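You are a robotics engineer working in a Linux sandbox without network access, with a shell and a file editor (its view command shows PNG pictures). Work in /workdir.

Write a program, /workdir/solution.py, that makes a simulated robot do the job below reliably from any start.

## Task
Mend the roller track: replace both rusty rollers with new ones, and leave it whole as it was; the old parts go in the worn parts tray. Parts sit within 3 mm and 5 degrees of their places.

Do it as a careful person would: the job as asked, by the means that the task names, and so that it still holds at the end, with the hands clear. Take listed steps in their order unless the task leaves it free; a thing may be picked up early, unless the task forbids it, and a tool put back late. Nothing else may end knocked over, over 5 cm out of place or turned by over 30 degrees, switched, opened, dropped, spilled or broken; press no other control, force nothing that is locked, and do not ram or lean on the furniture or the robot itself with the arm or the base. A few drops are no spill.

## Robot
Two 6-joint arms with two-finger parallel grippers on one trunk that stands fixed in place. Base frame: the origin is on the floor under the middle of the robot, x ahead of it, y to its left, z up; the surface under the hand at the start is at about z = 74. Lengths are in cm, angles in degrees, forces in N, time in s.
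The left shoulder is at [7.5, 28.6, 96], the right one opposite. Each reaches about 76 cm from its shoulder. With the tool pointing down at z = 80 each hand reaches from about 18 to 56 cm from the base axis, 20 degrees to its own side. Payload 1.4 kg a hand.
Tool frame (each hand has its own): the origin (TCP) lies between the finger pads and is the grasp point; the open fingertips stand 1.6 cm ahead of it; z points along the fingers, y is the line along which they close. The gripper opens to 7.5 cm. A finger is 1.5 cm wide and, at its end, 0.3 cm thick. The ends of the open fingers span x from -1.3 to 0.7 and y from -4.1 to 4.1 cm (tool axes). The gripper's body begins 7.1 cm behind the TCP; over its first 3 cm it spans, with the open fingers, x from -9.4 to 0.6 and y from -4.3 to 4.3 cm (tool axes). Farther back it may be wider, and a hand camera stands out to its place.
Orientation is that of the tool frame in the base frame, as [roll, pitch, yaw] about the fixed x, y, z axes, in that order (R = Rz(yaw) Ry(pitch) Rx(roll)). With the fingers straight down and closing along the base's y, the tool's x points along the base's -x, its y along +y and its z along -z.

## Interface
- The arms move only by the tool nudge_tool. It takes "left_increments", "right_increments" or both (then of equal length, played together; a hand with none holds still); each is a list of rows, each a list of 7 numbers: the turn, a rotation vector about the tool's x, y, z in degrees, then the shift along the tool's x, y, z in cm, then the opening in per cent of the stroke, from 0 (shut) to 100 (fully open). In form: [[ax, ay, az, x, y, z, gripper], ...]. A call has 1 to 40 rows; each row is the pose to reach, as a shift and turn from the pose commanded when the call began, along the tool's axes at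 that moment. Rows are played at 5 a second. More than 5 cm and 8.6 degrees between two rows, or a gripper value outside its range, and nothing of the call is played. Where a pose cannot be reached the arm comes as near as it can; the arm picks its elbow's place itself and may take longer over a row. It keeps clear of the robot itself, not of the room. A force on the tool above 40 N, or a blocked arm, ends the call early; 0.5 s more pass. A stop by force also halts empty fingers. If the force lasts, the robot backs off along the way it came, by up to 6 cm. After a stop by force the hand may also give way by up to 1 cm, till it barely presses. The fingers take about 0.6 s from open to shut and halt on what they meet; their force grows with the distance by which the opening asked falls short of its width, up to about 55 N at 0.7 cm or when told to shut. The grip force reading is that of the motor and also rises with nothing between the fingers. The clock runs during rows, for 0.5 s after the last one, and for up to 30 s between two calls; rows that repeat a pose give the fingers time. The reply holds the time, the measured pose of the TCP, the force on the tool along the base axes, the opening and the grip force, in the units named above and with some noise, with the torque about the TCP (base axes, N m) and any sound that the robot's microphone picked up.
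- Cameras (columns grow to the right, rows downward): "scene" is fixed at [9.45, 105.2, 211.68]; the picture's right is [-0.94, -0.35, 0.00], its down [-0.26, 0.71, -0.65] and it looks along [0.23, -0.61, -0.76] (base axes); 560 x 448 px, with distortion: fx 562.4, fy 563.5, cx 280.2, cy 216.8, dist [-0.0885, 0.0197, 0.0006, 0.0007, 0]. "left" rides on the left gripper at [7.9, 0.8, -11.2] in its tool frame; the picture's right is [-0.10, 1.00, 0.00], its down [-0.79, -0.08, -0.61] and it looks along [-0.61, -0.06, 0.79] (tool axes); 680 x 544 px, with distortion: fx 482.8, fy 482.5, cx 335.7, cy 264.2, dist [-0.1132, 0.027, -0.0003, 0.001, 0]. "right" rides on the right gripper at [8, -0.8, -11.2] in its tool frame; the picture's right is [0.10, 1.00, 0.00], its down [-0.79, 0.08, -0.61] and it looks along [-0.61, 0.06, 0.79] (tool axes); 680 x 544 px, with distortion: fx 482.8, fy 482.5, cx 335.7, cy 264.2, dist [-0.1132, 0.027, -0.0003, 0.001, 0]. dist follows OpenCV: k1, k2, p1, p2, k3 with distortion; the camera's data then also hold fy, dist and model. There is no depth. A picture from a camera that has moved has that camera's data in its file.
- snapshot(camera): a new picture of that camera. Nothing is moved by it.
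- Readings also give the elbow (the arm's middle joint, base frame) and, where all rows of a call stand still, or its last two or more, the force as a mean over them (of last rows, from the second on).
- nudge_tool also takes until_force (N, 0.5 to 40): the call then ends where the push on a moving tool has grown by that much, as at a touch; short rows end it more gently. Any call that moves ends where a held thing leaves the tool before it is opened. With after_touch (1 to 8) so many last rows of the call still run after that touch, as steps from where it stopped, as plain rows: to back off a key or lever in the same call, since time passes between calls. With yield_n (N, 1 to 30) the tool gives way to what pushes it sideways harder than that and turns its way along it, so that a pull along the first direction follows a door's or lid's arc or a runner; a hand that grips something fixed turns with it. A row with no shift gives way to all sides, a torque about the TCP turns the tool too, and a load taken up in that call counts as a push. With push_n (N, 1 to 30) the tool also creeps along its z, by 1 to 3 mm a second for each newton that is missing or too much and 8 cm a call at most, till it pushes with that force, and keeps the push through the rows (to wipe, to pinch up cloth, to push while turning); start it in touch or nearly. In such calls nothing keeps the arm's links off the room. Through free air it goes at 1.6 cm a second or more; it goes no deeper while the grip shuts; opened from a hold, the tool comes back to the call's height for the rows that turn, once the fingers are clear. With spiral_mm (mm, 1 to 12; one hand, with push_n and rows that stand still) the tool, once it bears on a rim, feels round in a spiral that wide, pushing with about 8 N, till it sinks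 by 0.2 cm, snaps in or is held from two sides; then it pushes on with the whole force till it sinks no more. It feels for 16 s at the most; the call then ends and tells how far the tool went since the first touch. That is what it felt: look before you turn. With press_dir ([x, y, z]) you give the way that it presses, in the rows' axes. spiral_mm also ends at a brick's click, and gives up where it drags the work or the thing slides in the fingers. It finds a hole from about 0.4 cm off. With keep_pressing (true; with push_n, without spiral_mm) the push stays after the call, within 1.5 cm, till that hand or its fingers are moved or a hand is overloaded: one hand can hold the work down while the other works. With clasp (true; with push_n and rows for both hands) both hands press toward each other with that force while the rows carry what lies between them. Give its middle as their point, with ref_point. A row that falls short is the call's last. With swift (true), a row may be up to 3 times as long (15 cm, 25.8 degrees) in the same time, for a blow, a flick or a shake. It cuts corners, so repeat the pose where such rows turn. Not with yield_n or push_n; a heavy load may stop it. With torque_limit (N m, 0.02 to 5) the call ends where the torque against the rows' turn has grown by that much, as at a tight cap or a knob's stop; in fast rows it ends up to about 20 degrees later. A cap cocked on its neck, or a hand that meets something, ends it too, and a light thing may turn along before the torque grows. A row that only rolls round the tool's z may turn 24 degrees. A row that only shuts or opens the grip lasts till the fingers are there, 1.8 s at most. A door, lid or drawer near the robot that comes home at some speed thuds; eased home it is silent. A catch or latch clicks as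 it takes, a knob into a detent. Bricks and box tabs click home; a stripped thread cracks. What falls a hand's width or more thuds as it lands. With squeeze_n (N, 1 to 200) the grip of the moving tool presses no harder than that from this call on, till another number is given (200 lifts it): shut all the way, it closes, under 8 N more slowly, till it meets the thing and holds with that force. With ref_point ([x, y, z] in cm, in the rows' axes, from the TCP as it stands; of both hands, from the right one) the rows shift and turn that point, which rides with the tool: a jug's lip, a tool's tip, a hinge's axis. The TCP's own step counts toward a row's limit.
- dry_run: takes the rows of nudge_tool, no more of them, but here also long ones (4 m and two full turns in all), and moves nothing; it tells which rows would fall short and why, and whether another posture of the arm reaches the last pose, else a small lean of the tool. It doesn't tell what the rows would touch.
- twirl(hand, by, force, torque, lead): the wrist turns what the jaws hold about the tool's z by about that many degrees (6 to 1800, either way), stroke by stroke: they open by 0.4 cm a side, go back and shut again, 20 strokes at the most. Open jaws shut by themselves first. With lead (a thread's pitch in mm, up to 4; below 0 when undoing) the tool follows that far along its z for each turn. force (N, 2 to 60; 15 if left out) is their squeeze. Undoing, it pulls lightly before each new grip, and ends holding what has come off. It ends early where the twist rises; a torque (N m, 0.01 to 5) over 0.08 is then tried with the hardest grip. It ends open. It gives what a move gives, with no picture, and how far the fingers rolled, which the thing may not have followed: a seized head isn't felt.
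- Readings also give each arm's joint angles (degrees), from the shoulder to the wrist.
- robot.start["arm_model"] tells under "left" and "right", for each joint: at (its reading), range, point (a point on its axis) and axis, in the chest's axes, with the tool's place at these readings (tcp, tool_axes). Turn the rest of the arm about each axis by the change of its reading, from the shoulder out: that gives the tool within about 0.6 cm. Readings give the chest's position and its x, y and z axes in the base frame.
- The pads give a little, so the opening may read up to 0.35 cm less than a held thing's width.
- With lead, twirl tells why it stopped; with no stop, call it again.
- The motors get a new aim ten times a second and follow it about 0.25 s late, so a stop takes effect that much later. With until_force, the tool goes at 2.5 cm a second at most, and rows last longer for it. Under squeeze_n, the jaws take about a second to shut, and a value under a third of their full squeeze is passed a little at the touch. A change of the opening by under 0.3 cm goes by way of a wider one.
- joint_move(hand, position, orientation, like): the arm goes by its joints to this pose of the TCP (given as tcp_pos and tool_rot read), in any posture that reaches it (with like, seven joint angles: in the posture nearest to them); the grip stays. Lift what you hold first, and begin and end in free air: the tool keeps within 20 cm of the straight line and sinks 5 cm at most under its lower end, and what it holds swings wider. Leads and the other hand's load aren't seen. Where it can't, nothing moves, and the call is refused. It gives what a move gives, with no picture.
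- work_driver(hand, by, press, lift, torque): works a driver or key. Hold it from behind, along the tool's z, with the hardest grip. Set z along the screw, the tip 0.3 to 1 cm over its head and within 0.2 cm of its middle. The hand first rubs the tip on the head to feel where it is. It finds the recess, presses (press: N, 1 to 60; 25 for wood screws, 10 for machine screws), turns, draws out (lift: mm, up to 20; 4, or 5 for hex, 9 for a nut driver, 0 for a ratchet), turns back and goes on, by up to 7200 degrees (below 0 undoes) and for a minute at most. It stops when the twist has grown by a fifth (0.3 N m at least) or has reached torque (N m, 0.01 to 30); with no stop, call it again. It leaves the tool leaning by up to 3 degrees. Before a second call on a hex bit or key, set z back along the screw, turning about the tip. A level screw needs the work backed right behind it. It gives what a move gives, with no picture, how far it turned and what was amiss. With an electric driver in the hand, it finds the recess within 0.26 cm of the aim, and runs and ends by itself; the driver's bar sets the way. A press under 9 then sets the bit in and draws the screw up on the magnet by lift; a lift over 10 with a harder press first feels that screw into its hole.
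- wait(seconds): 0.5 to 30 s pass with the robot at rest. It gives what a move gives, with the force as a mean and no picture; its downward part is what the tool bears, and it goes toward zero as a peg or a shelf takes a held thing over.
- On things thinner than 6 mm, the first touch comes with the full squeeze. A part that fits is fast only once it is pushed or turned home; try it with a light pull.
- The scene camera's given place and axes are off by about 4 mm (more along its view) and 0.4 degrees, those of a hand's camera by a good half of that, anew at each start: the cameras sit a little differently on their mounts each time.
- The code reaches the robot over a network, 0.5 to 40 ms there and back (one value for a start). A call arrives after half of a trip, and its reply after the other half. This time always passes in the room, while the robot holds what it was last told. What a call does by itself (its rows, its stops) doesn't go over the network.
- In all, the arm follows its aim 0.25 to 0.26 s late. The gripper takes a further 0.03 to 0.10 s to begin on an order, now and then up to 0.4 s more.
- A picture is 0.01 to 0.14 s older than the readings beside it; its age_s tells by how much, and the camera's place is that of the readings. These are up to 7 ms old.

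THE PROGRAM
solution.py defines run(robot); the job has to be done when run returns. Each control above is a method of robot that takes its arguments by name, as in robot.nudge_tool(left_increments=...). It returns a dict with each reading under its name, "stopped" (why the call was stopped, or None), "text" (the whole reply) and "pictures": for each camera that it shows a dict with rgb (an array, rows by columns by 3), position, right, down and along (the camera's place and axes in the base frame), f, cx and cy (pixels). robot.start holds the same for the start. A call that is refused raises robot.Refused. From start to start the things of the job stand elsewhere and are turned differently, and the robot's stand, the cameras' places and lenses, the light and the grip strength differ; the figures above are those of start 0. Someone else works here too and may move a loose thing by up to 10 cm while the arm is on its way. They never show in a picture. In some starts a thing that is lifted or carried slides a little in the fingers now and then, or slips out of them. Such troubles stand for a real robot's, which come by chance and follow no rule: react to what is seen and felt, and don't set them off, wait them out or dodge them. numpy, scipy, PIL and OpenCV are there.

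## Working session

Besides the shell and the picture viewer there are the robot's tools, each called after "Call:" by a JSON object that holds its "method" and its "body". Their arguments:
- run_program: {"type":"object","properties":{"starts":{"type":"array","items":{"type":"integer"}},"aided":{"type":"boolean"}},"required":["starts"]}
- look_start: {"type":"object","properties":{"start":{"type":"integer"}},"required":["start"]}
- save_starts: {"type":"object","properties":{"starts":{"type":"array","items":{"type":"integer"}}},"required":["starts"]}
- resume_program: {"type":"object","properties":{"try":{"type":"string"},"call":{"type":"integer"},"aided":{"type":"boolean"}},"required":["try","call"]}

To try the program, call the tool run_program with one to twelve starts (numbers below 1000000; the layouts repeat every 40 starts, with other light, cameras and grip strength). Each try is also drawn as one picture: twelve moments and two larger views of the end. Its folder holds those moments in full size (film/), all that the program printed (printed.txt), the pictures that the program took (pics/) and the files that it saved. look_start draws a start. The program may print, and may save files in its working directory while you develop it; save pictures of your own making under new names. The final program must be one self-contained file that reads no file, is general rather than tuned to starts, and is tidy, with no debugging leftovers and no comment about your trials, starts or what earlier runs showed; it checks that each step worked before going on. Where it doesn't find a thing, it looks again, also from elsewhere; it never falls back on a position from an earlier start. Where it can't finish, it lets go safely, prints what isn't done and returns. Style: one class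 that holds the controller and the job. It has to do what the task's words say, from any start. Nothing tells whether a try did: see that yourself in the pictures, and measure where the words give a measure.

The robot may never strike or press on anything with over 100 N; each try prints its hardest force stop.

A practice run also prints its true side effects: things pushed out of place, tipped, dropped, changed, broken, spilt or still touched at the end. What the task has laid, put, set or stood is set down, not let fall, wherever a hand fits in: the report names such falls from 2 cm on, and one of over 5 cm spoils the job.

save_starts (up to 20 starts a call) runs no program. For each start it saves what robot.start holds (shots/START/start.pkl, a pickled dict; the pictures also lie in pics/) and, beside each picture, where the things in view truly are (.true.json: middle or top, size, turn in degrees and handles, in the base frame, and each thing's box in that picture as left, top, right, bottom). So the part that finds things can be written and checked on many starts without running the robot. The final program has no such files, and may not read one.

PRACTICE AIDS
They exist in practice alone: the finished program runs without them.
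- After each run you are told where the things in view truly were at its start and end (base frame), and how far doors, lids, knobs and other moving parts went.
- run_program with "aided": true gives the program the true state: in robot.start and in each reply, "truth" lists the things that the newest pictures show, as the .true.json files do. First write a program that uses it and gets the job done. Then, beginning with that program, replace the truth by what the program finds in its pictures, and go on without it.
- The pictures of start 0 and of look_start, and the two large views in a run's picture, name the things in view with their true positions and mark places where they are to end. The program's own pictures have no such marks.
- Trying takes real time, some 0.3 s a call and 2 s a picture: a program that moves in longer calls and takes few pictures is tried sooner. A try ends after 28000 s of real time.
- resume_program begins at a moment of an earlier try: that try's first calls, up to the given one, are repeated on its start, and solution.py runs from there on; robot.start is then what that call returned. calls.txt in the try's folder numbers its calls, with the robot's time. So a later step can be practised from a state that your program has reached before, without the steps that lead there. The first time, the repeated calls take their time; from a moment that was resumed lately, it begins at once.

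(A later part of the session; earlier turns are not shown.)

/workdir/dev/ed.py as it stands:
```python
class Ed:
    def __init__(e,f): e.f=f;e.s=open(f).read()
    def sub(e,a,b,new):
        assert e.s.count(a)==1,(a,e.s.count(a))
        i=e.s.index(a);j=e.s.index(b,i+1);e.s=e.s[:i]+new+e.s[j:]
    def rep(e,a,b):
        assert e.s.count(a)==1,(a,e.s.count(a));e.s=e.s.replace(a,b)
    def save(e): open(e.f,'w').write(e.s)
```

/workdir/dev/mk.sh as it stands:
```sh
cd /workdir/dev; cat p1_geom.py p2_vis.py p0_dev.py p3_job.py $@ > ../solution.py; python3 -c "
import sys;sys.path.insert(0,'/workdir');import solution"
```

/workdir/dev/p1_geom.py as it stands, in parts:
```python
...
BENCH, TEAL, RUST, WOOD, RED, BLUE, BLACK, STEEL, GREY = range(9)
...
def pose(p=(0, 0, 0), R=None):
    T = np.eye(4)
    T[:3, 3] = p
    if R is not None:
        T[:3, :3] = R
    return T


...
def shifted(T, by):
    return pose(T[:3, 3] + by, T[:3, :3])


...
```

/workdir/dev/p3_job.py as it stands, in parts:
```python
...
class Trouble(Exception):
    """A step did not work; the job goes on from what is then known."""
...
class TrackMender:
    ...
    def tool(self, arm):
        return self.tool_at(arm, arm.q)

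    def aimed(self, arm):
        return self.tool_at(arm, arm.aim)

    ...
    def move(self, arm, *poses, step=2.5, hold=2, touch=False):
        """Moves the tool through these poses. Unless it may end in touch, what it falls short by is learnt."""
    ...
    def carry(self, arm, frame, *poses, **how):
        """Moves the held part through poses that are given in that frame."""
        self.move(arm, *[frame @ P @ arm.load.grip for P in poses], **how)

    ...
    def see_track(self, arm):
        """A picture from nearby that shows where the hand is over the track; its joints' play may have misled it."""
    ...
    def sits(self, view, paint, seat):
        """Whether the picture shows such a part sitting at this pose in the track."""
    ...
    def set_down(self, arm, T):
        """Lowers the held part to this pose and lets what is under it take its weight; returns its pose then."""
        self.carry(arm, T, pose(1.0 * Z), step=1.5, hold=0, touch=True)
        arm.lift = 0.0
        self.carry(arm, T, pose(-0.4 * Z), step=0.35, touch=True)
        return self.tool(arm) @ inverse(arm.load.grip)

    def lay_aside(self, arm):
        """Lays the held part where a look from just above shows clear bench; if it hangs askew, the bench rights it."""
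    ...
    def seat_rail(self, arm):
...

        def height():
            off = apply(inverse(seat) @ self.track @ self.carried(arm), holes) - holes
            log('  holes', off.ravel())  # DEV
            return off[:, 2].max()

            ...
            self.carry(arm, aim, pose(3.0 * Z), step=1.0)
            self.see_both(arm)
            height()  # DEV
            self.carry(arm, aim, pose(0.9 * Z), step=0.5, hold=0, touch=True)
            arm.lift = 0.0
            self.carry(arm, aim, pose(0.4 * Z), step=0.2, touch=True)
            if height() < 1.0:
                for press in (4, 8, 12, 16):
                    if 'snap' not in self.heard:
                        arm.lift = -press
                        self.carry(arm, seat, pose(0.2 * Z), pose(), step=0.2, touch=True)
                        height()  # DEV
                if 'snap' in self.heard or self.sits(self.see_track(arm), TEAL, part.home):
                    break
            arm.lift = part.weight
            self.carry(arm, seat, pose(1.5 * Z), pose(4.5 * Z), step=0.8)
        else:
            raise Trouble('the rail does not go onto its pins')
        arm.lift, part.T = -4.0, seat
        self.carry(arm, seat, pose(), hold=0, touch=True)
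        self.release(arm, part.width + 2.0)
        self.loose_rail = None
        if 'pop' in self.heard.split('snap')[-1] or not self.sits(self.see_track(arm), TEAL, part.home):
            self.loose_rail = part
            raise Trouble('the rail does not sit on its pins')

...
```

Call:
{"method": "run_program", "body": {"starts": [32,38,30,18,4,12,31,39,7,17]}}

```text
start 32: the program ran to its end; ended at 294 s after 139 calls; force stops 0; side effects: none; picture: runs/016_start32/film.png
truly, at the start (base frame, cm): track frame middle [38.3, -10.2, 77.0], turned -74.0 degrees; track roller middle [34.7, 2.5, 77.8], turned -74.0 degrees; track roller middle [31.1, 25.0, 76.8], turned -10.0 degrees; track roller middle [38.3, -10.2, 77.8], turned -74.0 degrees; track roller middle [37.6, 23.8, 76.8], turned -10.0 degrees; track roller middle [41.9, -23.0, 77.8], turned -74.0 degrees; guide rail middle [29.8, -12.6, 79.8], turned -74.0 degrees; guide rail middle [46.8, -7.9, 79.8], turned -74.0 degrees; rusty roller middle [36.5, -3.9, 77.8], turned -74.0 degrees; rusty roller middle [40.1, -16.6, 77.8], turned -74.0 degrees; worn parts tray top [32.5, -48.5, 74.4], turned -61.0 degrees; roller rest middle [40.9, 23.2, 75.6], turned -10.0 degrees; worn parts tray middle [32.5, -48.5, 76.0], turned -61.0 degrees; leaflet middle [64.7, -22.3, 87.3], turned -92.0 degrees
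truly, at the end (base frame, cm): track frame middle [38.3, -10.2, 77.0], turned -74.0 degrees; track roller middle [34.7, 2.4, 77.8], turned -74.0 degrees; track roller middle [40.0, -16.6, 77.8], turned -74.0 degrees; track roller middle [38.3, -10.3, 77.8], turned -74.0 degrees; track roller middle [36.6, -3.8, 77.8], turned 106.0 degrees; track roller middle [41.9, -23.0, 77.8], turned -74.0 degrees; guide rail middle [29.8, -12.6, 79.8], turned -75.0 degrees; guide rail middle [46.8, -7.9, 79.8], turned -74.0 degrees; rusty roller middle [34.0, -52.2, 76.4], turned -60.0 degrees; rusty roller middle [30.7, -46.1, 76.4], turned -60.0 degrees; worn parts tray top [32.5, -48.5, 74.4], turned -61.0 degrees; worn parts tray middle [32.5, -48.5, 76.0], turned -61.0 degrees; roller rest middle [40.8, 23.1, 75.6], turned -10.0 degrees
The track is mended and the rusty rollers are in the tray.
END 294.3 41 0

start 38: the program ran to its end; ended at 280 s after 140 calls; force stops 0; side effects: none; picture: runs/016_start38/film.png
truly, at the start (base frame, cm): track frame middle [31.8, 2.4, 77.0], turned -92.0 degrees; track roller middle [32.3, 15.6, 77.8], turned -92.0 degrees; track roller middle [20.1, 33.4, 76.8], turned 0.0 degrees; track roller middle [31.8, 2.4, 77.8], turned -92.0 degrees; track roller middle [26.7, 33.4, 76.8], turned 0.0 degrees; track roller middle [31.3, -10.8, 77.8], turned -92.0 degrees; guide rail middle [23.0, 2.8, 79.8], turned -92.0 degrees; guide rail middle [40.6, 2.1, 79.8], turned -92.0 degrees; rusty roller middle [32.1, 9.0, 77.8], turned -92.0 degrees; rusty roller middle [31.5, -4.2, 77.8], turned -92.0 degrees; worn parts tray top [32.3, -34.4, 74.4], turned -96.0 degrees; roller rest middle [30.1, 33.4,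 75.6], turned 0.0 degrees; leaflet middle [60.3, -4.6, 87.3], turned -93.0 degrees; worn parts tray middle [32.3, -34.4, 76.0], turned -96.0 degrees
truly, at the end (base frame, cm): track frame middle [31.8, 2.4, 77.0], turned -92.0 degrees; track roller middle [32.3, 15.6, 77.8], turned -92.0 degrees; track roller middle [32.1, 9.0, 77.8], turned -92.0 degrees; track roller middle [31.8, 2.4, 77.8], turned -92.0 degrees; track roller middle [31.6, -4.2, 77.8], turned -92.0 degrees; track roller middle [31.3, -10.8, 77.8], turned -92.0 degrees; guide rail middle [23.0, 2.8, 79.8], turned -92.0 degrees; guide rail middle [40.6, 2.1, 79.8], turned -92.0 degrees; rusty roller middle [31.0, -38.2, 76.4], turned -95.0 degrees; rusty roller middle [32.0, -31.4, 76.4], turned -96.0 degrees; worn parts tray top [32.3, -34.4, 74.4], turned -96.0 degrees; roller rest middle [30.0, 33.4, 75.6], turned 0.0 degrees; worn parts tray middle [32.3, -34.4, 76.0], turned -96.0 degrees
The track is mended and the rusty rollers are in the tray.
END 279.8 43 0

start 30: the program ran to its end; ended at 366 s after 174 calls; force stops 0; side effects: none; picture: runs/016_start30/film.png
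truly, at the start (base frame, cm): track frame middle [35.8, -10.7, 77.0], turned -55.0 degrees; track roller middle [28.3, 0.1, 77.8], turned -55.0 degrees; track roller middle [24.1, 20.5, 76.8], turned 10.0 degrees; track roller middle [35.8, -10.7, 77.8], turned -55.0 degrees; track roller middle [30.6, 21.7, 76.8], turned 10.0 degrees; track roller middle [43.3, -21.5, 77.8], turned -55.0 degrees; guide rail middle [28.5, -15.8, 79.8], turned -55.0 degrees; guide rail middle [43.1, -5.6, 79.8], turned -55.0 degrees; rusty roller middle [32.0, -5.3, 77.8], turned -55.0 degrees; rusty roller middle [39.6, -16.1, 77.8], turned -55.0 degrees; worn parts tray top [37.6, -47.0, 74.4], turned -119.0 degrees; roller rest middle [33.9, 22.3, 75.6], turned 10.0 degrees; worn parts tray middle [37.6, -47.0, 76.0], turned -119.0 degrees; leaflet middle [72.1, -11.8, 87.3], turned -92.0 degrees
truly, at the end (base frame, cm): track frame middle [35.8, -10.7, 77.0], turned -55.0 degrees; track roller middle [28.3, 0.1, 77.8], turned -55.0 degrees; track roller middle [39.6, -16.1, 77.8], turned 125.0 degrees; track roller middle [35.8, -10.7, 77.8], turned -55.0 degrees; track roller middle [32.1, -5.2, 77.8], turned 125.0 degrees; track roller middle [43.4, -21.6, 77.8], turned -55.0 degrees; guide rail middle [28.5, -15.8, 79.8], turned -55.0 degrees; guide rail middle [43.1, -5.6, 79.8], turned -55.0 degrees; rusty roller middle [35.3, -50.5, 76.4], turned -117.0 degrees; rusty roller middle [38.4, -44.4, 76.4], turned -117.0 degrees; worn parts tray top [37.6, -47.0, 74.4], turned -119.0 degrees; worn parts tray middle [37.6, -47.0, 76.0], turned -119.0 degrees; roller rest middle [33.7, 22.2, 75.6], turned 10.0 degrees
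The track is mended and the rusty rollers are in the tray.
END 366.2 50 0

start 18: the program ran to its end; ended at 399 s after 185 calls; force stops 0; side effects: none; picture: runs/016_start18/film.png
truly, at the start (base frame, cm): track frame middle [31.3, -5.2, 77.0], turned -98.0 degrees; track roller middle [33.0, 7.9, 77.8], turned -98.0 degrees; track roller middle [25.0, 30.8, 76.8], turned -4.0 degrees; track roller middle [31.3, -5.2, 77.8], turned -98.0 degrees; track roller middle [31.5, 30.3, 76.8], turned -4.0 degrees; track roller middle [29.5, -18.3, 77.8], turned -98.0 degrees; guide rail middle [22.5, -4.1, 79.8], turned -98.0 degrees; guide rail middle [40.1, -6.4, 79.8], turned -98.0 degrees; rusty roller middle [32.1, 1.3, 77.8], turned -98.0 degrees; rusty roller middle [30.4, -11.8, 77.8], turned -98.0 degrees; worn parts tray top [32.4, -40.4, 74.4], turned -84.0 degrees; roller rest middle [34.9, 30.1, 75.6], turned -4.0 degrees; worn parts tray middle [32.4, -40.4, 76.0], turned -84.0 degrees; leaflet middle [63.7, 0.1, 87.3], turned -83.0 degrees
truly, at the end (base frame, cm): track frame middle [31.3, -5.2, 77.0], turned -98.0 degrees; track roller middle [33.0, 7.9, 77.8], turned -98.0 degrees; track roller middle [32.2, 1.3, 77.8], turned -98.0 degrees; track roller middle [31.3, -5.2, 77.8], turned -98.0 degrees; track roller middle [30.5, -11.7, 77.8], turned -98.0 degrees; track roller middle [29.6, -18.2, 77.8], turned -98.0 degrees; guide rail middle [22.5, -4.1, 79.8], turned -98.0 degrees; guide rail middle [40.1, -6.4, 79.8], turned -98.0 degrees; rusty roller middle [32.4, -44.2, 76.4], turned -83.0 degrees; rusty roller middle [31.7, -37.1, 76.4], turned -83.0 degrees; worn parts tray top [32.4, -40.4, 74.4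], turned -84.0 degrees; worn parts tray middle [32.4, -40.4, 76.0], turned -84.0 degrees; roller rest middle [34.7, 30.1, 75.6], turned -4.0 degrees
Trouble: the rail does not sit on its pins
The track is mended and the rusty rollers are in the tray.
END 398.7 54 1

start 4: the program ran to its end; ended at 301 s after 143 calls; force stops 0; side effects: none; picture: runs/016_start4/film.png
truly, at the start (base frame, cm): track frame middle [44.2, -17.9, 77.0], turned -107.0 degrees; track roller middle [48.0, -5.3, 77.8], turned -107.0 degrees; track roller middle [25.4, 19.7, 76.8], turned -8.0 degrees; track roller middle [44.2, -17.9, 77.8], turned -107.0 degrees; track roller middle [32.0, 18.8, 76.8], turned -8.0 degrees; track roller middle [40.4, -30.5, 77.8], turned -107.0 degrees; guide rail middle [35.7, -15.3, 79.8], turned -107.0 degrees; guide rail middle [52.7, -20.5, 79.8], turned -107.0 degrees; rusty roller middle [46.1, -11.6, 77.8], turned -107.0 degrees; rusty roller middle [42.3, -24.2, 77.8], turned -107.0 degrees; worn parts tray top [52.8, -50.1, 74.4], turned -74.0 degrees; roller rest middle [35.3, 18.3, 75.6], turned -8.0 degrees; worn parts tray middle [52.8, -50.1, 76.0], turned -74.0 degrees; leaflet middle [71.0, -13.6, 87.3], turned -87.0 degrees
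truly, at the end (base frame, cm): track frame middle [44.2, -17.9, 77.0], turned -107.0 degrees; track roller middle [48.0, -5.2, 77.8], turned -107.0 degrees; track roller middle [46.2, -11.6, 77.8], turned 73.0 degrees; track roller middle [44.2, -17.8, 77.8], turned -107.0 degrees; track roller middle [42.4, -24.2, 77.8], turned -107.0 degrees; track roller middle [40.4, -30.5, 77.8], turned -107.0 degrees; guide rail middle [35.7, -15.3, 79.8], turned -107.0 degrees; guide rail middle [52.7, -20.5, 79.8], turned -107.0 degrees; rusty roller middle [53.4, -53.4, 76.4], turned -75.0 degrees; rusty roller middle [52.0, -46.9, 76.4], turned -72.0 degrees; worn parts tray top [52.8, -50.1, 74.4], turned -74.0 degrees; roller rest middle [35.1, 18.2, 75.6], turned -8.0 degrees; worn parts tray middle [52.8, -50.1, 76.0], turned -74.0 degrees
The track is mended and the rusty rollers are in the tray.
END 301.1 43 0

start 12: the program ran to its end; ended at 294 s after 148 calls; force stops 0; side effects: none; picture: runs/016_start12/film.png
truly, at the start (base frame, cm): track frame middle [51.3, -1.7, 77.0], turned -103.0 degrees; track roller middle [54.3, 11.1, 77.8], turned -103.0 degrees; track roller middle [37.8, 32.2, 76.8], turned 8.0 degrees; track roller middle [51.3, -1.7, 77.8], turned -103.0 degrees; track roller middle [44.3, 33.1, 76.8], turned 8.0 degrees; track roller middle [48.3, -14.6, 77.8], turned -103.0 degrees; guide rail middle [42.7, 0.3, 79.8], turned -103.0 degrees; guide rail middle [59.9, -3.8, 79.8], turned -103.0 degrees; rusty roller middle [52.8, 4.7, 77.8], turned -103.0 degrees; rusty roller middle [49.8, -8.1, 77.8], turned -103.0 degrees; worn parts tray top [45.2, -37.2, 74.4], turned -89.0 degrees; roller rest middle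 [47.7, 33.6, 75.6], turned 8.0 degrees; worn parts tray middle [45.2, -37.2, 76.0], turned -89.0 degrees
truly, at the end (base frame, cm): track frame middle [51.3, -1.7, 77.0], turned -103.0 degrees; track roller middle [54.3, 11.1, 77.8], turned -103.0 degrees; track roller middle [52.7, 4.8, 77.8], turned -103.0 degrees; track roller middle [51.3, -1.8, 77.8], turned -103.0 degrees; track roller middle [49.8, -8.2, 77.8], turned 77.0 degrees; track roller middle [48.2, -14.6, 77.8], turned -103.0 degrees; guide rail middle [42.7, 0.3, 79.8], turned -103.0 degrees; guide rail middle [59.9, -3.8, 79.8], turned -103.0 degrees; rusty roller middle [43.3, -41.2, 76.4], turned -90.0 degrees; rusty roller middle [43.5, -34.3, 76.4], turned -87.0 degrees; worn parts tray top [45.2, -37.2, 74.4], turned -89.0 degrees; worn parts tray middle [45.2, -37.2, 76.0], turned -89.0 degrees; roller rest middle [47.5, 33.6, 75.6], turned 8.0 degrees
The track is mended and the rusty rollers are in the tray.
END 294.1 44 0

start 31: the program ran to its end; ended at 420 s after 191 calls; force stops 1, the hardest at 40 N; side effects: none; picture: runs/016_start31/film.png
truly, at the start (base frame, cm): track frame middle [51.2, -8.8, 77.0], turned -117.0 degrees; track roller middle [57.2, 2.9, 77.8], turned -117.0 degrees; track roller middle [39.1, 26.0, 76.8], turned 0.0 degrees; track roller middle [51.2, -8.8, 77.8], turned -117.0 degrees; track roller middle [45.7, 26.0, 76.8], turned 0.0 degrees; track roller middle [45.1, -20.5, 77.8], turned -117.0 degrees; guide rail middle [43.3, -4.7, 79.8], turned -117.0 degrees; guide rail middle [59.0, -12.9, 79.8], turned -117.0 degrees; rusty roller middle [54.2, -3.0, 77.8], turned -117.0 degrees; rusty roller middle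 [48.1, -14.7, 77.8], turned -117.0 degrees; worn parts tray top [46.4, -44.8, 74.4], turned -79.0 degrees; roller rest middle [49.0, 26.0, 75.6], turned 0.0 degrees; worn parts tray middle [46.4, -44.8, 76.0], turned -79.0 degrees
truly, at the end (base frame, cm): track frame middle [51.2, -8.8, 77.0], turned -117.0 degrees; track roller middle [57.2, 2.9, 77.8], turned -117.0 degrees; track roller middle [54.2, -3.0, 77.8], turned 62.0 degrees; track roller middle [51.2, -8.8, 77.8], turned -117.0 degrees; track roller middle [48.2, -14.8, 77.8], turned 63.0 degrees; track roller middle [45.1, -20.5, 77.8], turned -117.0 degrees; guide rail middle [43.3, -4.7, 79.8], turned -117.0 degrees; guide rail middle [59.0, -12.9, 79.8], turned -117.0 degrees; rusty roller middle [46.1, -48.7, 76.4], turned 103.0 degrees; rusty roller middle [44.8, -41.8, 76.4], turned -78.0 degrees; worn parts tray top [46.4, -44.8, 74.4], turned -79.0 degrees; worn parts tray middle [46.4, -44.8, 76.0], turned -79.0 degrees; roller rest middle [48.8, 26.0, 75.6], turned 0.0 degrees
Trouble: the right arm stopped: stopped in row 1 (right hand): the force on the tool passed its limit at 40 N (the readings are from after the stop); the commanded pose is now the measured one
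The track is mended and the rusty rollers are in the tray.
END 420.4 57 1

start 39: the program ran to its end; ended at 299 s after 150 calls; force stops 0; side effects: none; picture: runs/016_start39/film.png
truly, at the start (base frame, cm): track frame middle [44.3, -16.6, 77.0], turned -93.0 degrees; track roller middle [45.0, -3.4, 77.8], turned -93.0 degrees; track roller middle [37.3, 24.9, 76.8], turned 4.0 degrees; track roller middle [44.3, -16.6, 77.8], turned -93.0 degrees; track roller middle [43.9, 25.3, 76.8], turned 4.0 degrees; track roller middle [43.6, -29.8, 77.8], turned -93.0 degrees; guide rail middle [35.5, -16.1, 79.8], turned -93.0 degrees; guide rail middle [53.1, -17.1, 79.8], turned -93.0 degrees; rusty roller middle [44.7, -10.0, 77.8], turned -93.0 degrees; rusty roller middle [43.9, -23.2, 77.8], turned -93.0 degrees; worn parts tray top [36.8, -49.0, 74.4], turned -98.0 degrees; worn parts tray middle [36.8, -49.0, 76.0], turned -98.0 degrees; roller rest middle [47.2, 25.6, 75.6], turned 4.0 degrees
truly, at the end (base frame, cm): track frame middle [44.3, -16.6, 77.0], turned -93.0 degrees; track roller middle [45.0, -3.5, 77.8], turned -93.0 degrees; track roller middle [44.0, -23.2, 77.8], turned -93.0 degrees; track roller middle [44.3, -16.6, 77.8], turned -93.0 degrees; track roller middle [44.7, -10.0, 77.8], turned 87.0 degrees; track roller middle [43.6, -29.8, 77.8], turned -93.0 degrees; guide rail middle [35.5, -16.1, 79.8], turned -93.0 degrees; guide rail middle [53.1, -17.1, 79.8], turned -93.0 degrees; rusty roller middle [35.7, -52.5, 76.4], turned -99.0 degrees; rusty roller middle [36.7, -46.0, 76.4], turned -99.0 degrees; worn parts tray top [36.8, -49.0, 74.4], turned -98.0 degrees; worn parts tray middle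 [36.8, -49.0, 76.0], turned -98.0 degrees; roller rest middle [46.4, 25.4, 75.6], turned 4.0 degrees
Trouble: the right arm stopped: stopped in row 10 (right hand): the held thing left the tool; the commanded pose is now the measured one
The track is mended and the rusty rollers are in the tray.
END 299.5 44 1

start 7: the program ran to its end; ended at 301 s after 153 calls; force stops 0; side effects: none; picture: runs/016_start7/film.png
truly, at the start (base frame, cm): track frame middle [53.4, -11.1, 77.0], turned -99.0 degrees; track roller middle [55.4, 1.9, 77.8], turned -99.0 degrees; track roller middle [46.9, 24.6, 76.8], turned 2.0 degrees; track roller middle [53.4, -11.1, 77.8], turned -99.0 degrees; track roller middle [53.5, 24.8, 76.8], turned 2.0 degrees; track roller middle [51.4, -24.1, 77.8], turned -99.0 degrees; guide rail middle [44.6, -9.8, 79.8], turned -99.0 degrees; guide rail middle [62.1, -12.4, 79.8], turned -99.0 degrees; rusty roller middle [54.4, -4.6, 77.8], turned -99.0 degrees; rusty roller middle [52.4, -17.6, 77.8], turned -99.0 degrees; worn parts tray top [51.7, -43.1, 74.4], turned -92.0 degrees; roller rest middle [56.9, 25.0, 75.6], turned 2.0 degrees; worn parts tray middle [51.7, -43.1, 76.0], turned -92.0 degrees
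truly, at the end (base frame, cm): track frame middle [53.4, -11.1, 77.0], turned -99.0 degrees; track roller middle [55.4, 1.9, 77.8], turned -99.0 degrees; track roller middle [54.4, -4.6, 77.8], turned 81.0 degrees; track roller middle [53.4, -11.1, 77.8], turned -99.0 degrees; track roller middle [52.4, -17.6, 77.8], turned -99.0 degrees; track roller middle [51.4, -24.2, 77.8], turned -99.0 degrees; guide rail middle [44.6, -9.8, 79.8], turned -99.0 degrees; guide rail middle [62.1, -12.4, 79.8], turned -99.0 degrees; rusty roller middle [51.4, -46.8, 76.4], turned -93.0 degrees; rusty roller middle [51.0, -39.6, 76.4], turned -93.0 degrees; worn parts tray top [51.8, -43.1, 74.4], turned -92.0 degrees; worn parts tray middle [51.8, -43.1, 76.0], turned -92.0 degrees; roller rest middle [56.8, 25.1, 75.6], turned 3.0 degrees
The track is mended and the rusty rollers are in the tray.
END 301.4 44 0

start 17: the program ran to its end; ended at 251 s after 128 calls; force stops 0; side effects: none; picture: runs/016_start17/film.png
truly, at the start (base frame, cm): track frame middle [41.7, -4.0, 77.0], turned -103.0 degrees; track roller middle [44.6, 8.9, 77.8], turned -103.0 degrees; track roller middle [27.4, 30.6, 76.8], turned 33.0 degrees; track roller middle [41.7, -4.0, 77.8], turned -103.0 degrees; track roller middle [32.9, 34.2, 76.8], turned 33.0 degrees; track roller middle [38.8, -16.9, 77.8], turned -103.0 degrees; guide rail middle [33.1, -2.0, 79.8], turned -103.0 degrees; guide rail middle [50.3, -5.9, 79.8], turned -103.0 degrees; rusty roller middle [43.1, 2.4, 77.8], turned -103.0 degrees; rusty roller middle [40.2, -10.4, 77.8], turned -103.0 degrees; worn parts tray top [41.9, -38.1, 74.4], turned -121.0 degrees; roller rest middle [35.7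, 36.0, 75.6], turned 33.0 degrees; worn parts tray middle [41.9, -38.1, 76.0], turned -121.0 degrees; leaflet middle [68.0, -1.3, 87.3], turned -94.0 degrees
truly, at the end (base frame, cm): track frame middle [41.7, -4.0, 77.0], turned -103.0 degrees; track roller middle [44.6, 8.8, 77.8], turned -103.0 degrees; track roller middle [43.2, 2.5, 77.8], turned 77.0 degrees; track roller middle [41.7, -4.0, 77.8], turned -103.0 degrees; track roller middle [40.2, -10.4, 77.8], turned 77.0 degrees; track roller middle [38.8, -16.9, 77.8], turned -103.0 degrees; guide rail middle [33.1, -2.0, 79.8], turned -103.0 degrees; guide rail middle [50.3, -5.9, 79.8], turned -103.0 degrees; rusty roller middle [39.4, -41.4, 76.4], turned -120.0 degrees; rusty roller middle [42.4, -35.3, 76.4], turned -120.0 degrees; worn parts tray top [41.9, -38.1, 74.4], turned -121.0 degrees; roller rest middle [35.6, 35.9, 75.6], turned 33.0 degrees; worn parts tray middle [41.9, -38.1, 76.0], turned -121.0 degrees
The track is mended and the rusty rollers are in the tray.
END 251.0 37 0
```

```bash
cd /workdir/dev; cp ../solution.py ../tmp/sol016.py; python3 sm.py 016; grep -n -B22 -A8 "TROUBLE" ../runs/016_start31/dev.txt | cut -c1-200; grep -n -B14 -A3 "TROUBLE" ../runs/016_start18/dev.txt | cut -c1-200
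```

```text
016_start4  rT20[pop](lay 0,-17) rR30 rR30 rS30+= lS39+= rT14.[snap].
016_start7  rT20[pop](lay -0,-17) rR35 rR30 lS30(lay -24,-20) rS30+= lS39+= rT20.[snap].
016_start12  rT20[pop](lay 0,-17) rR39 rR30 lS39x(3.5)+= lS30+= rT20.[snap].
016_start17  rT20[pop](lay -0,-15) rR30 rR30 lS30+= lS20+= rT20.[snap].
016_start18  lT20[pop](lay -5,18) rR12 rR12 lS30(lay -22,2) lS12+= lS12+= lT20.[snap].[pop] !the rail does not sit on its pins!  lT20[snap][pop].[snap].
016_start30  rT20[pop](lay 36,-1) rR30 rR30 lS30(lay -2,18) lS30+= lS20(lay -7,20) rS35+= rT20.[snap].
016_start31  rT20[pop](lay -2,-16) STOPPED 63.5 [36.12 -4.32 75.86] [  1.94 -16.56   1.86] None stopped in row 1 (right hand): the force on the tool passed its limit at 40 N (the readin !the right arm stopped: stopped in row 1!  lR35(lay -10,-25) rR30 rR30 lS30(lay -10,-25) rS30+= lS35+= rT20.[snap].
016_start32  rT20[pop](lay 36,2) rR30 rR30 rS35+= lS30+= rT20[snap].
016_start38  rT14[pop](lay -0,16) rR12 rR12?? lS12+= lS12+= rT14.[snap].
016_start39  rT20[pop](lay -3,-16) rR30 rR30 rS39+= lS35+= rT14 STOPPED 249.4 [ 35.04 -19.07  86.49] [ 3.17 -9.02 12.49] 1 stopped in row 10 (right hand): the held thing left the tool; the commanded pose is now th !the right arm stopped: stopped in row 10!  rT14.....[snap]
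29-  move r t 33.5 at [29.22 -9.89 97.29] off [-0.18 -0.04 -0.16  0.12  0.55  0.37] F [-2.0, -2.3, -0.7] w 7.5
30-  move r t 36.9 at [ 52.27 -20.76  95.22] off [ 0.23 -0.2  -0.06 -0.4   0.01 -0.64] F [-0.1, -0.2, -0.2] w 7.5
31-  move r t 40.0 at [41.09  4.99 95.16] off [-0.16  0.14 -0.12 -0.16  0.32  0.49] F [-0.2, 0.6, 0.9] w 7.5
32-  move r t 45.6 at [ 20.78 -24.6   94.87] off [ 0.07  0.12 -0.13  0.49 -0.37  0.12] F [0.6, 1.7, 0.6] w 7.5
33-  spot 5.143988512594351 [38.   -1.   75.18] -117.68580910973866 [ -1.88 -16.43]
34-PICK right 1 [43.86 -6.19 79.8 ] -117.68580910973866 [3.7 0.  0.9] -20.0
35-  move r t 49.1 at [42.06 -9.57 88.07] off [-0.09 -0.1  -0.13 -0.14  0.17 -0.32] F [-1.1, -1.0, 0.1] w 4.2
36-  track 9 [-0.08  0.48  0.01  0.25  0.05  0.21] sup 0.70 480
37-  move r t 50.7 at [42.22 -9.39 84.27] off [ 0.08  0.08 -0.03  0.06  0.09 -0.05] F [0.6, 0.3, 0.6] w 4.2
38-  track 10 [-0.02  0.02  0.    0.    0.09 -0.07] sup 0.71 394
39-  move r t 52.6 at [42.05 -9.47 80.7 ] off [-0.09 -0.   -0.   -0.03  0.05  0.02] F [-0.6, -0.7, 0.9] w 4.2
40-HEARD pop 56.1
41-  move r t 56.1 at [42.13 -9.33 84.9 ] off [-0.01  0.14  0.2   0.36 -0.29 -0.  ] F [0.5, 0.5, -1.9] w 1.85
42-  spot 5.143988512594351 [38.   -1.   75.18] -117.68580910973866 [ -1.88 -16.43]
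43-  move r t 58.4 at [36.33 -4.12 85.32] off [ 0.05  0.16  0.22  0.08 -0.38  0.14] F [0.1, -0.6, 0.0] w 1.85
44-  load 11 [3.7  0.01 0.91] -19.9 sup 0.68 58 [0.1  0.02 0.08 0.92 0.32 0.07]
45-  spot 5.143988512594351 [38.   -1.   75.18] -117.68580910973866 [ -1.88 -16.43]
46-LAY [ -1.88 -16.43   1.18] 0.0
47-  move r t 59.4 at [36.22 -4.24 83.14] off [-0.06  0.03  0.05  0.08 -0.25 -0.02] F [-1.5, -0.3, 0.0] w 1.85
48-  move r t 60.7 at [36.27 -4.24 77.19] off [-0.01  0.03  0.11  0.04 -0.33 -0.16] F [0.5, -0.1, -1.4] w 1.85
49-  move r t 62.6 at [36.21 -4.21 76.11] off [-0.07  0.06  0.42 -0.05 -0.28 -0.06] F [-0.7, -1.0, 5.0] w 1.85
50-STOPPED 63.5 [36.12 -4.32 75.86] [  1.94 -16.56   1.86] None stopped in row 1 (right hand): the force on the tool passed its limit at 40 N (the reading
51:TROUBLE the right arm stopped: stopped in row 1 (right hand): the force on the tool passed its limit at 40 N (the readings are from after the stop); the commanded pose is now the measured one
52-  move r t 66.3 at [36.09 -4.5  81.7 ] off [-0.02 -0.18 -0.16 -0.4   0.11  0.06] F [-0.5, -0.6, -1.3] w 4.75
53-  scene [-0.17  0.65 -0.12 -0.59 -0.04 -0.04] sup 0.65 917
54-  move r t 71.8 at [ 25.68 -41.93  99.82] off [-0.32  0.07 -0.18 -0.11  0.53 -0.01] F [0.0, -0.8, -1.2] w 4.75
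55-  move l t 76.0 at [37.47 14.27 97.24] off [ 0.21 -0.08 -0.21  0.04  0.71  0.13] F [-1.6, 1.0, -1.6] w 7.5
56-  move l t 79.0 at [49.15  8.24 95.04] off [ 0.13  0.09 -0.24 -0.28  0.16 -0.19] F [-2.3, 2.2, -0.9] w 7.5
57-  move l t 82.1 at [25.51  1.17 97.45] off [ 0.02 -0.03 -0.   -0.06  0.27  0.21] F [0.8, -0.6, 1.5] w 7.5
58-  spot 18.44168977737427 [34.5 10.  76. ] 90.0 [ -9.99 -24.64]
59-PICK left 2 [54.75 -4.45 77.8 ] 152.31419089026136 [2.  0.  0.3] -35.0
242-  load 44 [3.69 0.01 0.59] -20.2 sup 0.75 61 [0.07 0.02 0.05 0.92 0.22 0.07]
243-  move l t 317.7 at [23.35  0.28 83.4 ] off [ 0.06 -0.06  0.01 -0.39 -0.14  0.06] F [0.3, 0.0, -0.1] w 1.86
244-  track 45 [-0.01  0.14  0.19  0.17  0.43 -0.16] sup 0.82 230
245-  load 45 [3.69 0.01 0.59] -20.2 sup 0.81 66 [0.07 0.02 0.05 0.92 0.22 0.07]
246-  holes [-0.3  -0.21  2.93 -0.3  -0.14  2.76]
247-  move l t 319.3 at [23.45  0.32 81.4 ] off [ 0.17 -0.02  0.11 -0.1  -0.22 -0.01] F [-0.4, -0.6, -0.9] w 1.86
248-  move l t 320.9 at [23.3   0.36 80.57] off [ 0.01  0.02 -0.23 -0.06  0.15  0.25] F [0.3, -0.4, -0.2] w 1.86
249-  holes [ 0.02 -0.07  0.19  0.02  0.02  0.17]
250-HEARD snap 322.6
251-  move l t 322.6 at [23.33  0.39 80.06] off [ 0.04  0.05 -0.33  0.02  0.04  0.29] F [-0.7, -1.2, 3.5] w 1.86
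252-  holes [ 0.06 -0.1  -0.34  0.06 -0.   -0.33]
253-HEARD pop 323.3
254-  move l t 323.3 at [23.33  0.38 80.06] off [ 0.04  0.04 -0.33  0.02  0.04  0.29] F [-0.5, -1.4, 5.5] w 1.86
255-  move l t 326.2 at [23.36  0.45 86.59] off [0.08 0.11 0.19 0.06 0.23 0.11] F [1.2, -0.6, -0.9] w 3.86
256:TROUBLE the rail does not sit on its pins
257-  move l t 331.6 at [ 25.96  41.85 100.15] off [-0.04 -0.15  0.15  0.22  0.08  0.2 ] F [0.6, -0.9, -1.8] w 3.86
258-  move r t 337.1 at [22.67 -9.95 99.22] off [ 0.17  0.36  0.22  0.49 -0.3  -0.3 ] F [-0.2, 1.0, 0.3] w 7.5
259-  part 46 [22.34  0.16 75.53] [-0.16 -1.34  0.33  3.14 -0.25  1.17] sup 0.92 68 [0.79 0.09 0.68 2.31 2.87 0.31]
```

```bash
cd /workdir/dev; python3 sm.py 012 013 015 016 | sed -E 's/^([0-9a-z_]+).*( [lr]T[0-9]+[^ ]*) *$/\1\2/' | cut -c1-80 | tr '\n' ';' ; echo; grep -n -A60 "TROUBLE" ../runs/016_start39/dev.txt | cut -c1-170
```

```text
012_start6 rT20.[snap].;012_start14  rT20[pop] STOPPED 42.4 [41.91 -6.12 85.41] [ 3.33 -8.42 11.41] 1 st;012_start16 rT20..[snap].;012_start18  rT20[pop](lay 1,18) rR20 rR12 lS30(lay -22,6) lS20+= lS25;012_start23 rT20.[snap].;012_start24 rT20.[snap].;012_start25  rT20[pop](lay -0,-16) rR30 rR30 lS30(lay -29,-17) rS35+= lS30;012_start26 rT20.[snap].;012_start27 rT20.[snap].;012_start28 rT20[snap].;012_start29 rT20.[snap].;012_start30 rT14x.[snap].;013_start18 rT8.[snap].;013_start25 rT20.[snap].;013_start31 <S2L> rT20[pop](lay -1,-16) rR35 rR30 lS30(lay -7,-23) rS30 DROP[5.7;013_start32 <R1L> rT20[pop](lay 36,2) rR30 DROP[38.7, -14.0, 7.9] !the right arm;013_start33 rT20.[snap].;013_start34 <T2> rT20[pop](lay 0,-17) rR30 rR30 rS30+= lS35+= rT14 DROP[2.3, -16;013_start35 rT20..[snap].;013_start36 rT20[pop].[snap].;013_start37 <S1L> rT20[pop](lay 5,16) rR30 rR30 lS30 DROP[6.2, -1.2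, 10.6] !the ;013_start38 <R2> rT20[pop](lay -0,16) rR12 rR12 DROP[6.4, -1.4, 10.3] !the right;013_start39 rT14.[snap].;015_start4 rT14.[snap].;015_start14 rT20.[snap].;015_start17 rT0xx.[snap].;015_start18 lT20x...[snap].[pop];015_start30 rT20x.[snap].;015_start32  rT20[pop] !the right hand has lost its part!  rT20[snap][pop](lay 3;015_start33 rT20.[snap].;015_start38 rT14..[snap].;016_start4 rT14.[snap].;016_start7 rT20.[snap].;016_start12 rT20.[snap].;016_start17 rT20.[snap].;016_start18 lT20[snap][pop].[snap].;016_start30 rT20.[snap].;016_start31 rT20.[snap].;016_start32 rT20[snap].;016_start38 rT14.[snap].;016_start39 rT14.....[snap];
198:TROUBLE the right arm stopped: stopped in row 10 (right hand): the held thing left the tool; the commanded pose is now the measured one
199-  move r t 252.0 at [ 31.17 -21.19  99.03] off [-0.26  0.01  0.04  0.18  0.33  0.35] F [0.1, -0.2, -1.0] w 7.49
200-  part 36 [ 56.  -13.   75.2] [0. 0. 0. 0. 0. 0.] sup 0.00 0 [1.3  1.3  0.78 3.   3.9  3.9 ]
201-  part 36 [ 27.99 -14.49  74.22] [-0.01  1.51 -0.98 -0.72  1.25  1.29] sup 0.93 67 [1.3  0.08 0.46 2.99 3.3  0.19]
202-  part 36 [28.16 -4.7  74.58] [-0.34  0.8  -0.62  0.98 -1.73  1.32] sup 0.75 100 [0.16 0.03 0.53 0.72 2.38 0.14]
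203-  part 36 [28.1  -5.92 74.54] [-0.06 -1.22 -0.04  0.64  2.6   0.05] sup 0.88 99 [0.24 0.03 0.35 0.7  1.81 0.15]
204-  part 36 [ 28.04 -11.98  74.45] [ 0.04 -1.48 -0.75  0.86  0.06  1.32] sup 1.00 77 [0.17 0.06 0.46 2.99 3.27 0.16]
205-  part 36 [ 27.96 -21.86  74.54] [-0.04 -0.36 -0.66 -2.28 -1.89  1.3 ] sup 0.87 103 [1.25 0.03 0.51 0.72 2.84 0.15]
206-  part 36 [ 55.  -27.5  75.2] [0. 0. 0. 0. 0. 0.] sup 0.00 0 [1.3  1.3  0.78 3.   3.9  3.9 ]
207-  part 36 [ 55.5 -22.5  75.2] [0. 0. 0. 0. 0. 0.] sup 0.00 0 [1.3  1.3  0.78 3.   3.9  3.9 ]
208-  part 36 [ 54.5 -32.5  75.2] [0. 0. 0. 0. 0. 0.] sup 0.00 0 [1.3  1.3  0.78 3.   3.9  3.9 ]
209-  part 36 [ 27.9  -26.89  74.72] [ 0.4  -0.39 -0.48 -3.06 -1.94  1.31] sup 0.82 75 [1.24 0.04 0.59 0.81 2.94 0.22]
210-  part 36 [ 52.36 -17.25  80.26] [ 1.36  0.75 -0.74 -1.83 -1.83  1.54] sup 0.91 68 [0.12 0.31 0.45 1.19 1.16 0.86]
211-search the rail 36 [ 35.29 -15.36] [28.1  -5.92 74.54]
212-  move r t 257.6 at [ 26.41 -12.76  99.19] off [-0.17 -0.    0.19  0.05 -0.07 -0.15] F [1.1, 1.0, 0.2] w 7.49
213-  part 37 [ 28.17 -11.67  74.53] [ 0.17 -0.17 -0.67  0.98  0.12  1.31] sup 0.98 92 [0.23 0.07 0.48 2.9  1.15 0.16]
214-  part 37 [28.29 -6.79 74.44] [-0.21 -0.29 -0.76 -1.19 -2.59 -2.82] sup 0.70 78 [1.3  0.1  0.45 2.99 3.09 0.16]
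215-  part 37 [28.36 -6.4  74.49] [ 0.06  0.39  0.05 -1.79 -3.07 -0.04] sup 0.73 123 [0.7  0.04 0.33 0.65 1.87 0.12]
216-  part 37 [ 28.16 -16.78  74.64] [ 0.16  0.22 -0.56 -1.51 -2.81  1.2 ] sup 0.83 91 [0.82 0.05 0.55 0.76 2.93 0.2 ]
217-  part 37 [ 27.97 -12.91  77.48] [ 0.47  3.09 -3.52 -3.85 -4.58  0.87] sup 0.81 108 [0.23 0.04 0.51 0.79 1.06 0.17]
218-  part 37 [ 28.14 -12.15  75.79] [ 0.63  1.58 -2.51  7.54 -3.96  2.  ] sup 0.99 134 [0.3  0.02 0.43 0.67 1.06 0.13]
219-  part 37 [ 28.14 -12.21  75.7 ] [  0.65   2.06  -2.6  -10.39  -3.65   0.26] sup 0.90 121 [0.16 0.02 0.5  0.7  1.1  0.13]
220-  part 37 [ 28.17 -10.31  75.77] [ 0.16 -1.57 -2.53 -0.36 -3.2   1.76] sup 0.87 129 [0.66 0.02 0.42 0.67 2.37 0.12]
221-  part 37 [28.22 -5.92 76.03] [ 0.23  3.34 -2.27 -2.37 -3.79  0.43] sup 0.60 101 [0.35 0.01 0.45 0.7  3.09 0.14]
222-  part 37 [28.27 -5.36 75.6 ] [ 0.05  0.56 -0.44 -2.83 -1.26 -0.15] sup 0.64 115 [0.26 0.02 0.32 0.66 1.87 0.15]
223-search the rail 37 [28.1  -5.92] [ 28.14 -12.15  75.79]
224-PICK right 1 [ 28.14 -12.15  75.79] -90.87412972691448 [3.7 0.  0.9] -14.0
225-  move r t 265.5 at [ 27.67 -15.74  84.41] off [ 0.13  0.07  0.14 -0.03  0.03 -0.01] F [-0.2, -0.6, 0.6] w 4.1
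226-  part 38 [ 28.18 -11.73  74.95] [ 0.04  0.42 -0.84  2.08  0.31 -0.16] sup 1.00 156 [0.22 0.01 0.15 0.44 0.48 0.06]
227-  move r t 266.9 at [ 27.83 -15.41  79.41] off [-0.01  0.03  0.01 -0.21 -0.17  0.04] F [-0.5, 0.7, 0.7] w 4.1
228-  part 39 [ 28.15 -11.74  75.06] [-0.03 -0.01  0.12 -0.16  0.68 -0.03] sup 0.97 109 [0.21 0.05 0.09 2.68 0.37 0.06]
229-  move r t 268.8 at [ 28.03 -15.52  75.99] off [-0.02 -0.08  0.05 -0.04 -0.26  0.02] F [0.5, 0.1, 4.1] w 4.1
230-  move r t 272.2 at [ 27.83 -15.22  80.01] off [-0.08  0.22  0.07  0.56  0.12  0.11] F [0.2, 0.0, -2.5] w 1.87
231-  move r t 274.9 at [ 35.19 -19.79  86.14] off [ 0.   -0.03 -0.04 -0.25  0.02  0.25] F [-0.3, 0.0, -1.0] w 1.87
232-  track 40 [-0.18 -0.14  0.07 -0.31  0.37  0.01] sup 0.81 319
233-  load 40 [3.7  0.03 0.72] -15.5 sup 0.74 35 [0.08 0.03 0.15 0.95 1.1  0.22]
234-  move r t 276.7 at [ 35.42 -19.6   83.58] off [ 0.19  0.02  0.06  0.28 -0.11  0.13] F [-1.1, 0.2, -0.9] w 1.87
235-  track 41 [ 0.   -0.01 -0.04  0.16  0.05  0.05] sup 0.81 242
236-  load 41 [3.69 0.03 0.68] -15.4 sup 0.85 39 [0.08 0.03 0.15 0.95 1.08 0.22]
237-  holes [0.05 0.12 3.16 0.05 0.17 3.11]
238-  move r t 278.5 at [ 35.24 -19.6   81.48] off [ 0.01 -0.    0.09  0.28  0.04  0.11] F [-0.5, 0.0, 0.1] w 1.87
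239-  move r t 280.0 at [ 35.14 -19.56  80.72] off [-0.09  0.04 -0.17  0.39  0.13  0.13] F [0.1, 0.6, 0.4] w 1.87
240-  holes [-0.03 -0.13  0.32 -0.03 -0.08  0.19]
241-  move r t 281.7 at [ 35.15 -19.64  80.5 ] off [-0.08 -0.04  0.02 -0.02  0.05  0.01] F [0.7, 2.9, 4.9] w 1.85
242-  holes [ 0.04 -0.08  0.01  0.04 -0.08  0.02]
243-  move r t 283.3 at [ 35.12 -19.63  80.31] off [-0.11 -0.03 -0.17 -0.63 -0.11 -0.04] F [1.4, 3.1, 9.0] w 1.85
244-  holes [ 0.04 -0.1  -0.32  0.04 -0.11 -0.1 ]
245-  move r t 284.8 at [ 35.1  -19.68  80.27] off [-0.13 -0.08 -0.21 -0.63 -0.01  0.09] F [0.9, 2.1, 13.6] w 1.85
246-  holes [ 0.09 -0.15 -0.36  0.09 -0.12 -0.14]
247-  move r t 286.3 at [ 35.02 -19.73  80.23] off [-0.21 -0.13 -0.26 -0.82  0.19  0.05] F [1.0, 3.5, 17.5] w 1.85
248-  holes [ 0.15 -0.22 -0.45  0.15 -0.2  -0.17]
249-  track 42 [-0.11  0.39  0.11 -2.49  0.01 -0.55] sup 0.47 102
250-  track 42 [-0.11  0.38  0.11 -2.49  0.02 -0.55] sup 0.47 103
251-  track 42 [ 0.08  0.04  0.04  0.25  0.05 -0.21] sup 0.71 155
252-  part 42 [ 35.32 -15.9   79.74] [-0.11  0.02 -0.06 -0.15  0.98  0.27] sup 0.78 35 [0.08 0.06 0.16 2.8  0.98 0.21]
253-  sits [-0.01 -0.16 -0.09 -0.01 -0.07 -0.02]
254-  move r t 287.7 at [ 35.29 -19.48  80.62] off [ 0.06  0.12  0.13  0.09 -0.39  0.03] F [-1.1, 1.8, 8.5] w 1.85
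255-HEARD snap 288.8
256-  move r t 290.5 at [ 35.01 -19.74  86.43] off [-0.22 -0.14 -0.06 -0.27  0.31  0.12] F [0.1, 0.1, -1.0] w 3.84
257-  track 43 [ 0.17  0.1   0.33  0.23 -0.41  0.05] sup 0.77 477
258-  part 43 [ 35.42 -15.83  79.73] [-0.01  0.09 -0.07  0.28 -0.23  0.1 ] sup 0.96 89 [0.2  0.05 0.13 2.58 0.43 0.1 ]
```

```bash
cd /workdir/dev; cat > e19.py <<'E'
from ed import Ed
e=Ed('p3_job.py')
e.rep('''        def height():
''','''        def latched():
            return 'snap' in self.heard.split('pop')[-1]

        def height():
''')
e.rep("                    if 'snap' not in self.heard:\n","                    if not latched():\n")
e.rep("if 'snap' in self.heard or self.sits(","if latched() or self.sits(")
e.rep("arm.lift, part.T = -4.0, seat","arm.lift, part.T = -3.0, seat")
e.rep('''        if 'pop' in self.heard.split('snap')[-1] or not self.sits(self.see_track(arm), TEAL, part.home):
            self.loose_rail = part
            raise Trouble('the rail does not sit on its pins')''','''        if not (latched() and self.sits(self.see_track(arm), TEAL, part.home)):
            self.loose_rail = part
            raise Trouble('the rail is not fast on its pins')''')
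e.rep('''        self.carry(arm, T, pose(-0.4 * Z), step=0.35, touch=True)
''','''        self.carry(arm, T, pose(-0.4 * Z), step=0.35, touch=True)
        strain = np.clip(self.tool(arm)[2, 3] - self.aimed(arm)[2, 3], 0, 1)
        self.move(arm, shifted(self.aimed(arm), 0.7 * strain * Z), hold=1, touch=True)
''')
e.save()
E
python3 e19.py && sh mk.sh; cd ../runs; grep -l "not where it was" 0*/dev.txt | tr '\n' ' '; echo; python3 - <<'E'
import glob,re,numpy as np
for d in sorted(glob.glob('/workdir/runs/01[2-6]*')):
    try: L=open(d+'/dev.txt').read().split('\n')
    except: continue
    nums=lambda l:[float(x) for x in re.findall(r'-?\d+\.?\d*',l)]
    spot=None;laid={};o=''
    trays=[nums(l)[-3:-1] for l in L if l.startswith('search the tray') and 'None' not in l]
    if trays and np.ptp(np.array(trays),axis=0).max()>2.5: o+=' tray %s'%trays
    paint=None
    for l in L:
        if l.startswith('  spot'): spot=nums(l)[1:3]
        if l.startswith('PICK'):
            v=nums(l);paint=v[0]
            if paint in laid:
                dd=np.hypot(*(np.array(v[1:3])-laid.pop(paint)))
                if dd>2: o+=' paint %d moved %.1f'%(paint,dd)
        if l.startswith('LAY'): laid[paint]=spot
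    if o: print(d[14:],o)
E
```

```text
009_start2/dev.txt 010_start6/dev.txt 012_start24/dev.txt 013_start32/dev.txt 013_start33/dev.txt 013_start34/dev.txt 013_start36/dev.txt 013_start37/dev.txt 013_start38/dev.txt 015_start33/dev.txt 
013_start34  paint 1 moved 2.6 paint 1 moved 2.4
```

```bash
cd /workdir/runs; grep -B6 -A6 "not where it was" 012_start24/dev.txt | cut -c1-170 | head -40; python3 - <<'E'
import glob,re,json,numpy as np
for d in sorted(glob.glob('/workdir/runs/0[01]*')):
    try: L=open(d+'/dev.txt').read().split('\n')
    except: continue
    n=int(d.split('start')[1])%40
    tr=json.load(open(glob.glob(f'/workdir/shots/{n}/pics/*scene*.true.json')[0]))['things']
    sp=np.array([t['centre'][:2] for t in tr if t['name']=='track roller' and t['centre'][2]<77.3])
    ty=[t['centre'][:2] for t in tr if t['name']=='worn parts tray' and 'centre' in t]
    nums=lambda l:[float(x) for x in re.findall(r'-?\d+\.?\d*',l)]
    o=''
    P=[nums(l)[1:3] for l in L if re.match('PICK \w+ 7',l)]
    if P and len(sp):
        e=[np.linalg.norm(np.array(P)-s,axis=1).min() for s in sp]
        if max(e)>3 and len(P)>1: o+=' spares %s'%np.round(e,1)
    trays=[nums(l)[-3:-1] for l in L if l.startswith('search the tray') and 'None' not in l]
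    if trays and ty and np.linalg.norm(np.array(trays)-ty[0],axis=1).max()>3.5: o+=' tray %s %s'%(ty[0],trays)
    if o: print(d[14:],o)
E
```

```text
search the rail 38 [34.88 -9.45] [35.18 -9.79 75.12]
PICK right 1 [35.18 -9.79 75.12] -100.40066370901465 [3.7 0.  0.9] -20.0
  move r t 261.6 at [ 34.12 -13.38  83.22] off [-0.41  0.06 -0.27 -0.    0.14 -0.24] F [-0.4, 0.2, 0.0] w 4.2
  part 39 [35.37 -9.65 75.03] [ 0.19  0.15 -0.09  0.46  0.79 -0.3 ] sup 0.93 97 [0.23 0.05 0.14 2.65 0.45 0.08]
  move r t 263.7 at [ 34.58 -13.43  79.25] off [-0.13 -0.13 -0.23 -0.16  0.15 -0.22] F [-0.4, 1.0, -0.2] w 4.2
  part 40 [33.97 -4.4  75.47] [-1.41  5.24  0.44 -0.52 -4.41 -0.25] sup 0.58 111 [0.34 0.04 0.1  1.08 0.34 0.12]
TROUBLE the part is not where it was
  move r t 268.9 at [ 34.64 -13.36  85.62] off [-0.07 -0.06  0.14  0.06  0.3  -0.14] F [0.0, -0.3, -0.4] w 5.7
  move r t 271.2 at [ 30.71 -19.28  97.46] off [-0.09  0.06  0.01  0.14 -0.16  0.31] F [-0.7, 0.2, -0.5] w 7.5
  part 41 [34.07 -3.32 74.94] [ 0.07 -0.32 -0.26  0.64 -1.77 -0.7 ] sup 0.98 206 [0.22 0.02 0.3  0.58 0.64 0.07]
  part 41 [34.03 -3.46 75.12] [ 1.03  5.04 -0.08  0.28 -1.85 -0.72] sup 0.98 204 [0.21 0.02 0.29 0.58 0.62 0.07]
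  part 41 [34.21 -2.76 74.55] [-0.79 -4.76 -0.65  0.17 -2.43 -0.73] sup 0.89 134 [0.31 0.06 0.32 2.87 0.71 0.09]
  part 41 [ 32.32 -12.61  74.66] [ 0.32  1.39 -0.54  0.53 -1.66 -0.68] sup 0.86 126 [1.03 0.03 0.41 0.67 2.44 0.15]
009_start9  spares [4.7 3.1]
010_start14  tray [49.0, -39.0] [[49.98, -35.94], [48.67, -36.82], [47.93, -34.24], [49.78, -35.08], [50.06, -35.04], [50.0, -35.02], [50.01, -35.08], [50.27, -36.26], [49.93, -36.11], [49.95, -36.1], [49.94, -36.09]]
010_start16  tray [31.1, -48.5] [[30.99, -52.1], [29.19, -52.93], [30.65, -54.94], [30.27, -55.38], [30.3, -55.36], [30.23, -55.39], [30.16, -55.27], [32.42, -52.4], [29.96, -54.63], [29.87, -54.73], [30.01, -54.75], [30.63, -54.52], [30.68, -54.43], [30.69, -54.45], [30.67, -54.42], [30.49, -55.11], [30.2, -55.59], [30.14, -55.52], [30.14, -55.58], [27.13, -55.73], [29.96, -55.71], [27.0, -55.77], [29.98, -55.68], [30.34, -55.14], [30.47, -55.11], [30.52, -55.1], [30.52, -55.09], [30.18, -56.32], [29.98, -56.25], [29.96, -56.27], [30.0, -56.26], [27.05, -56.18], [29.95, -56.11], [26.83, -56.2], [29.92, -56.11]]
010_start19  tray [50.7, -39.3] [[52.26, -38.16], [50.64, -38.44], [49.79, -37.57], [50.59, -37.63], [51.68, -38.58], [52.91, -36.32], [51.12, -38.21], [51.02, -37.7], [51.29, -37.98]]
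010_start6  spares [1.1 5.9]
013_start38  spares [6.7 1.8]<stdin>:11: SyntaxWarning: invalid escape sequence '\w'
```

```bash
cd /workdir/dev; echo "R1 R2 S1 S2 T1 T2 R1 R2 S1 S2 R1L S1L S2L T2L" > fault.txt
```

```text
(no output)
```

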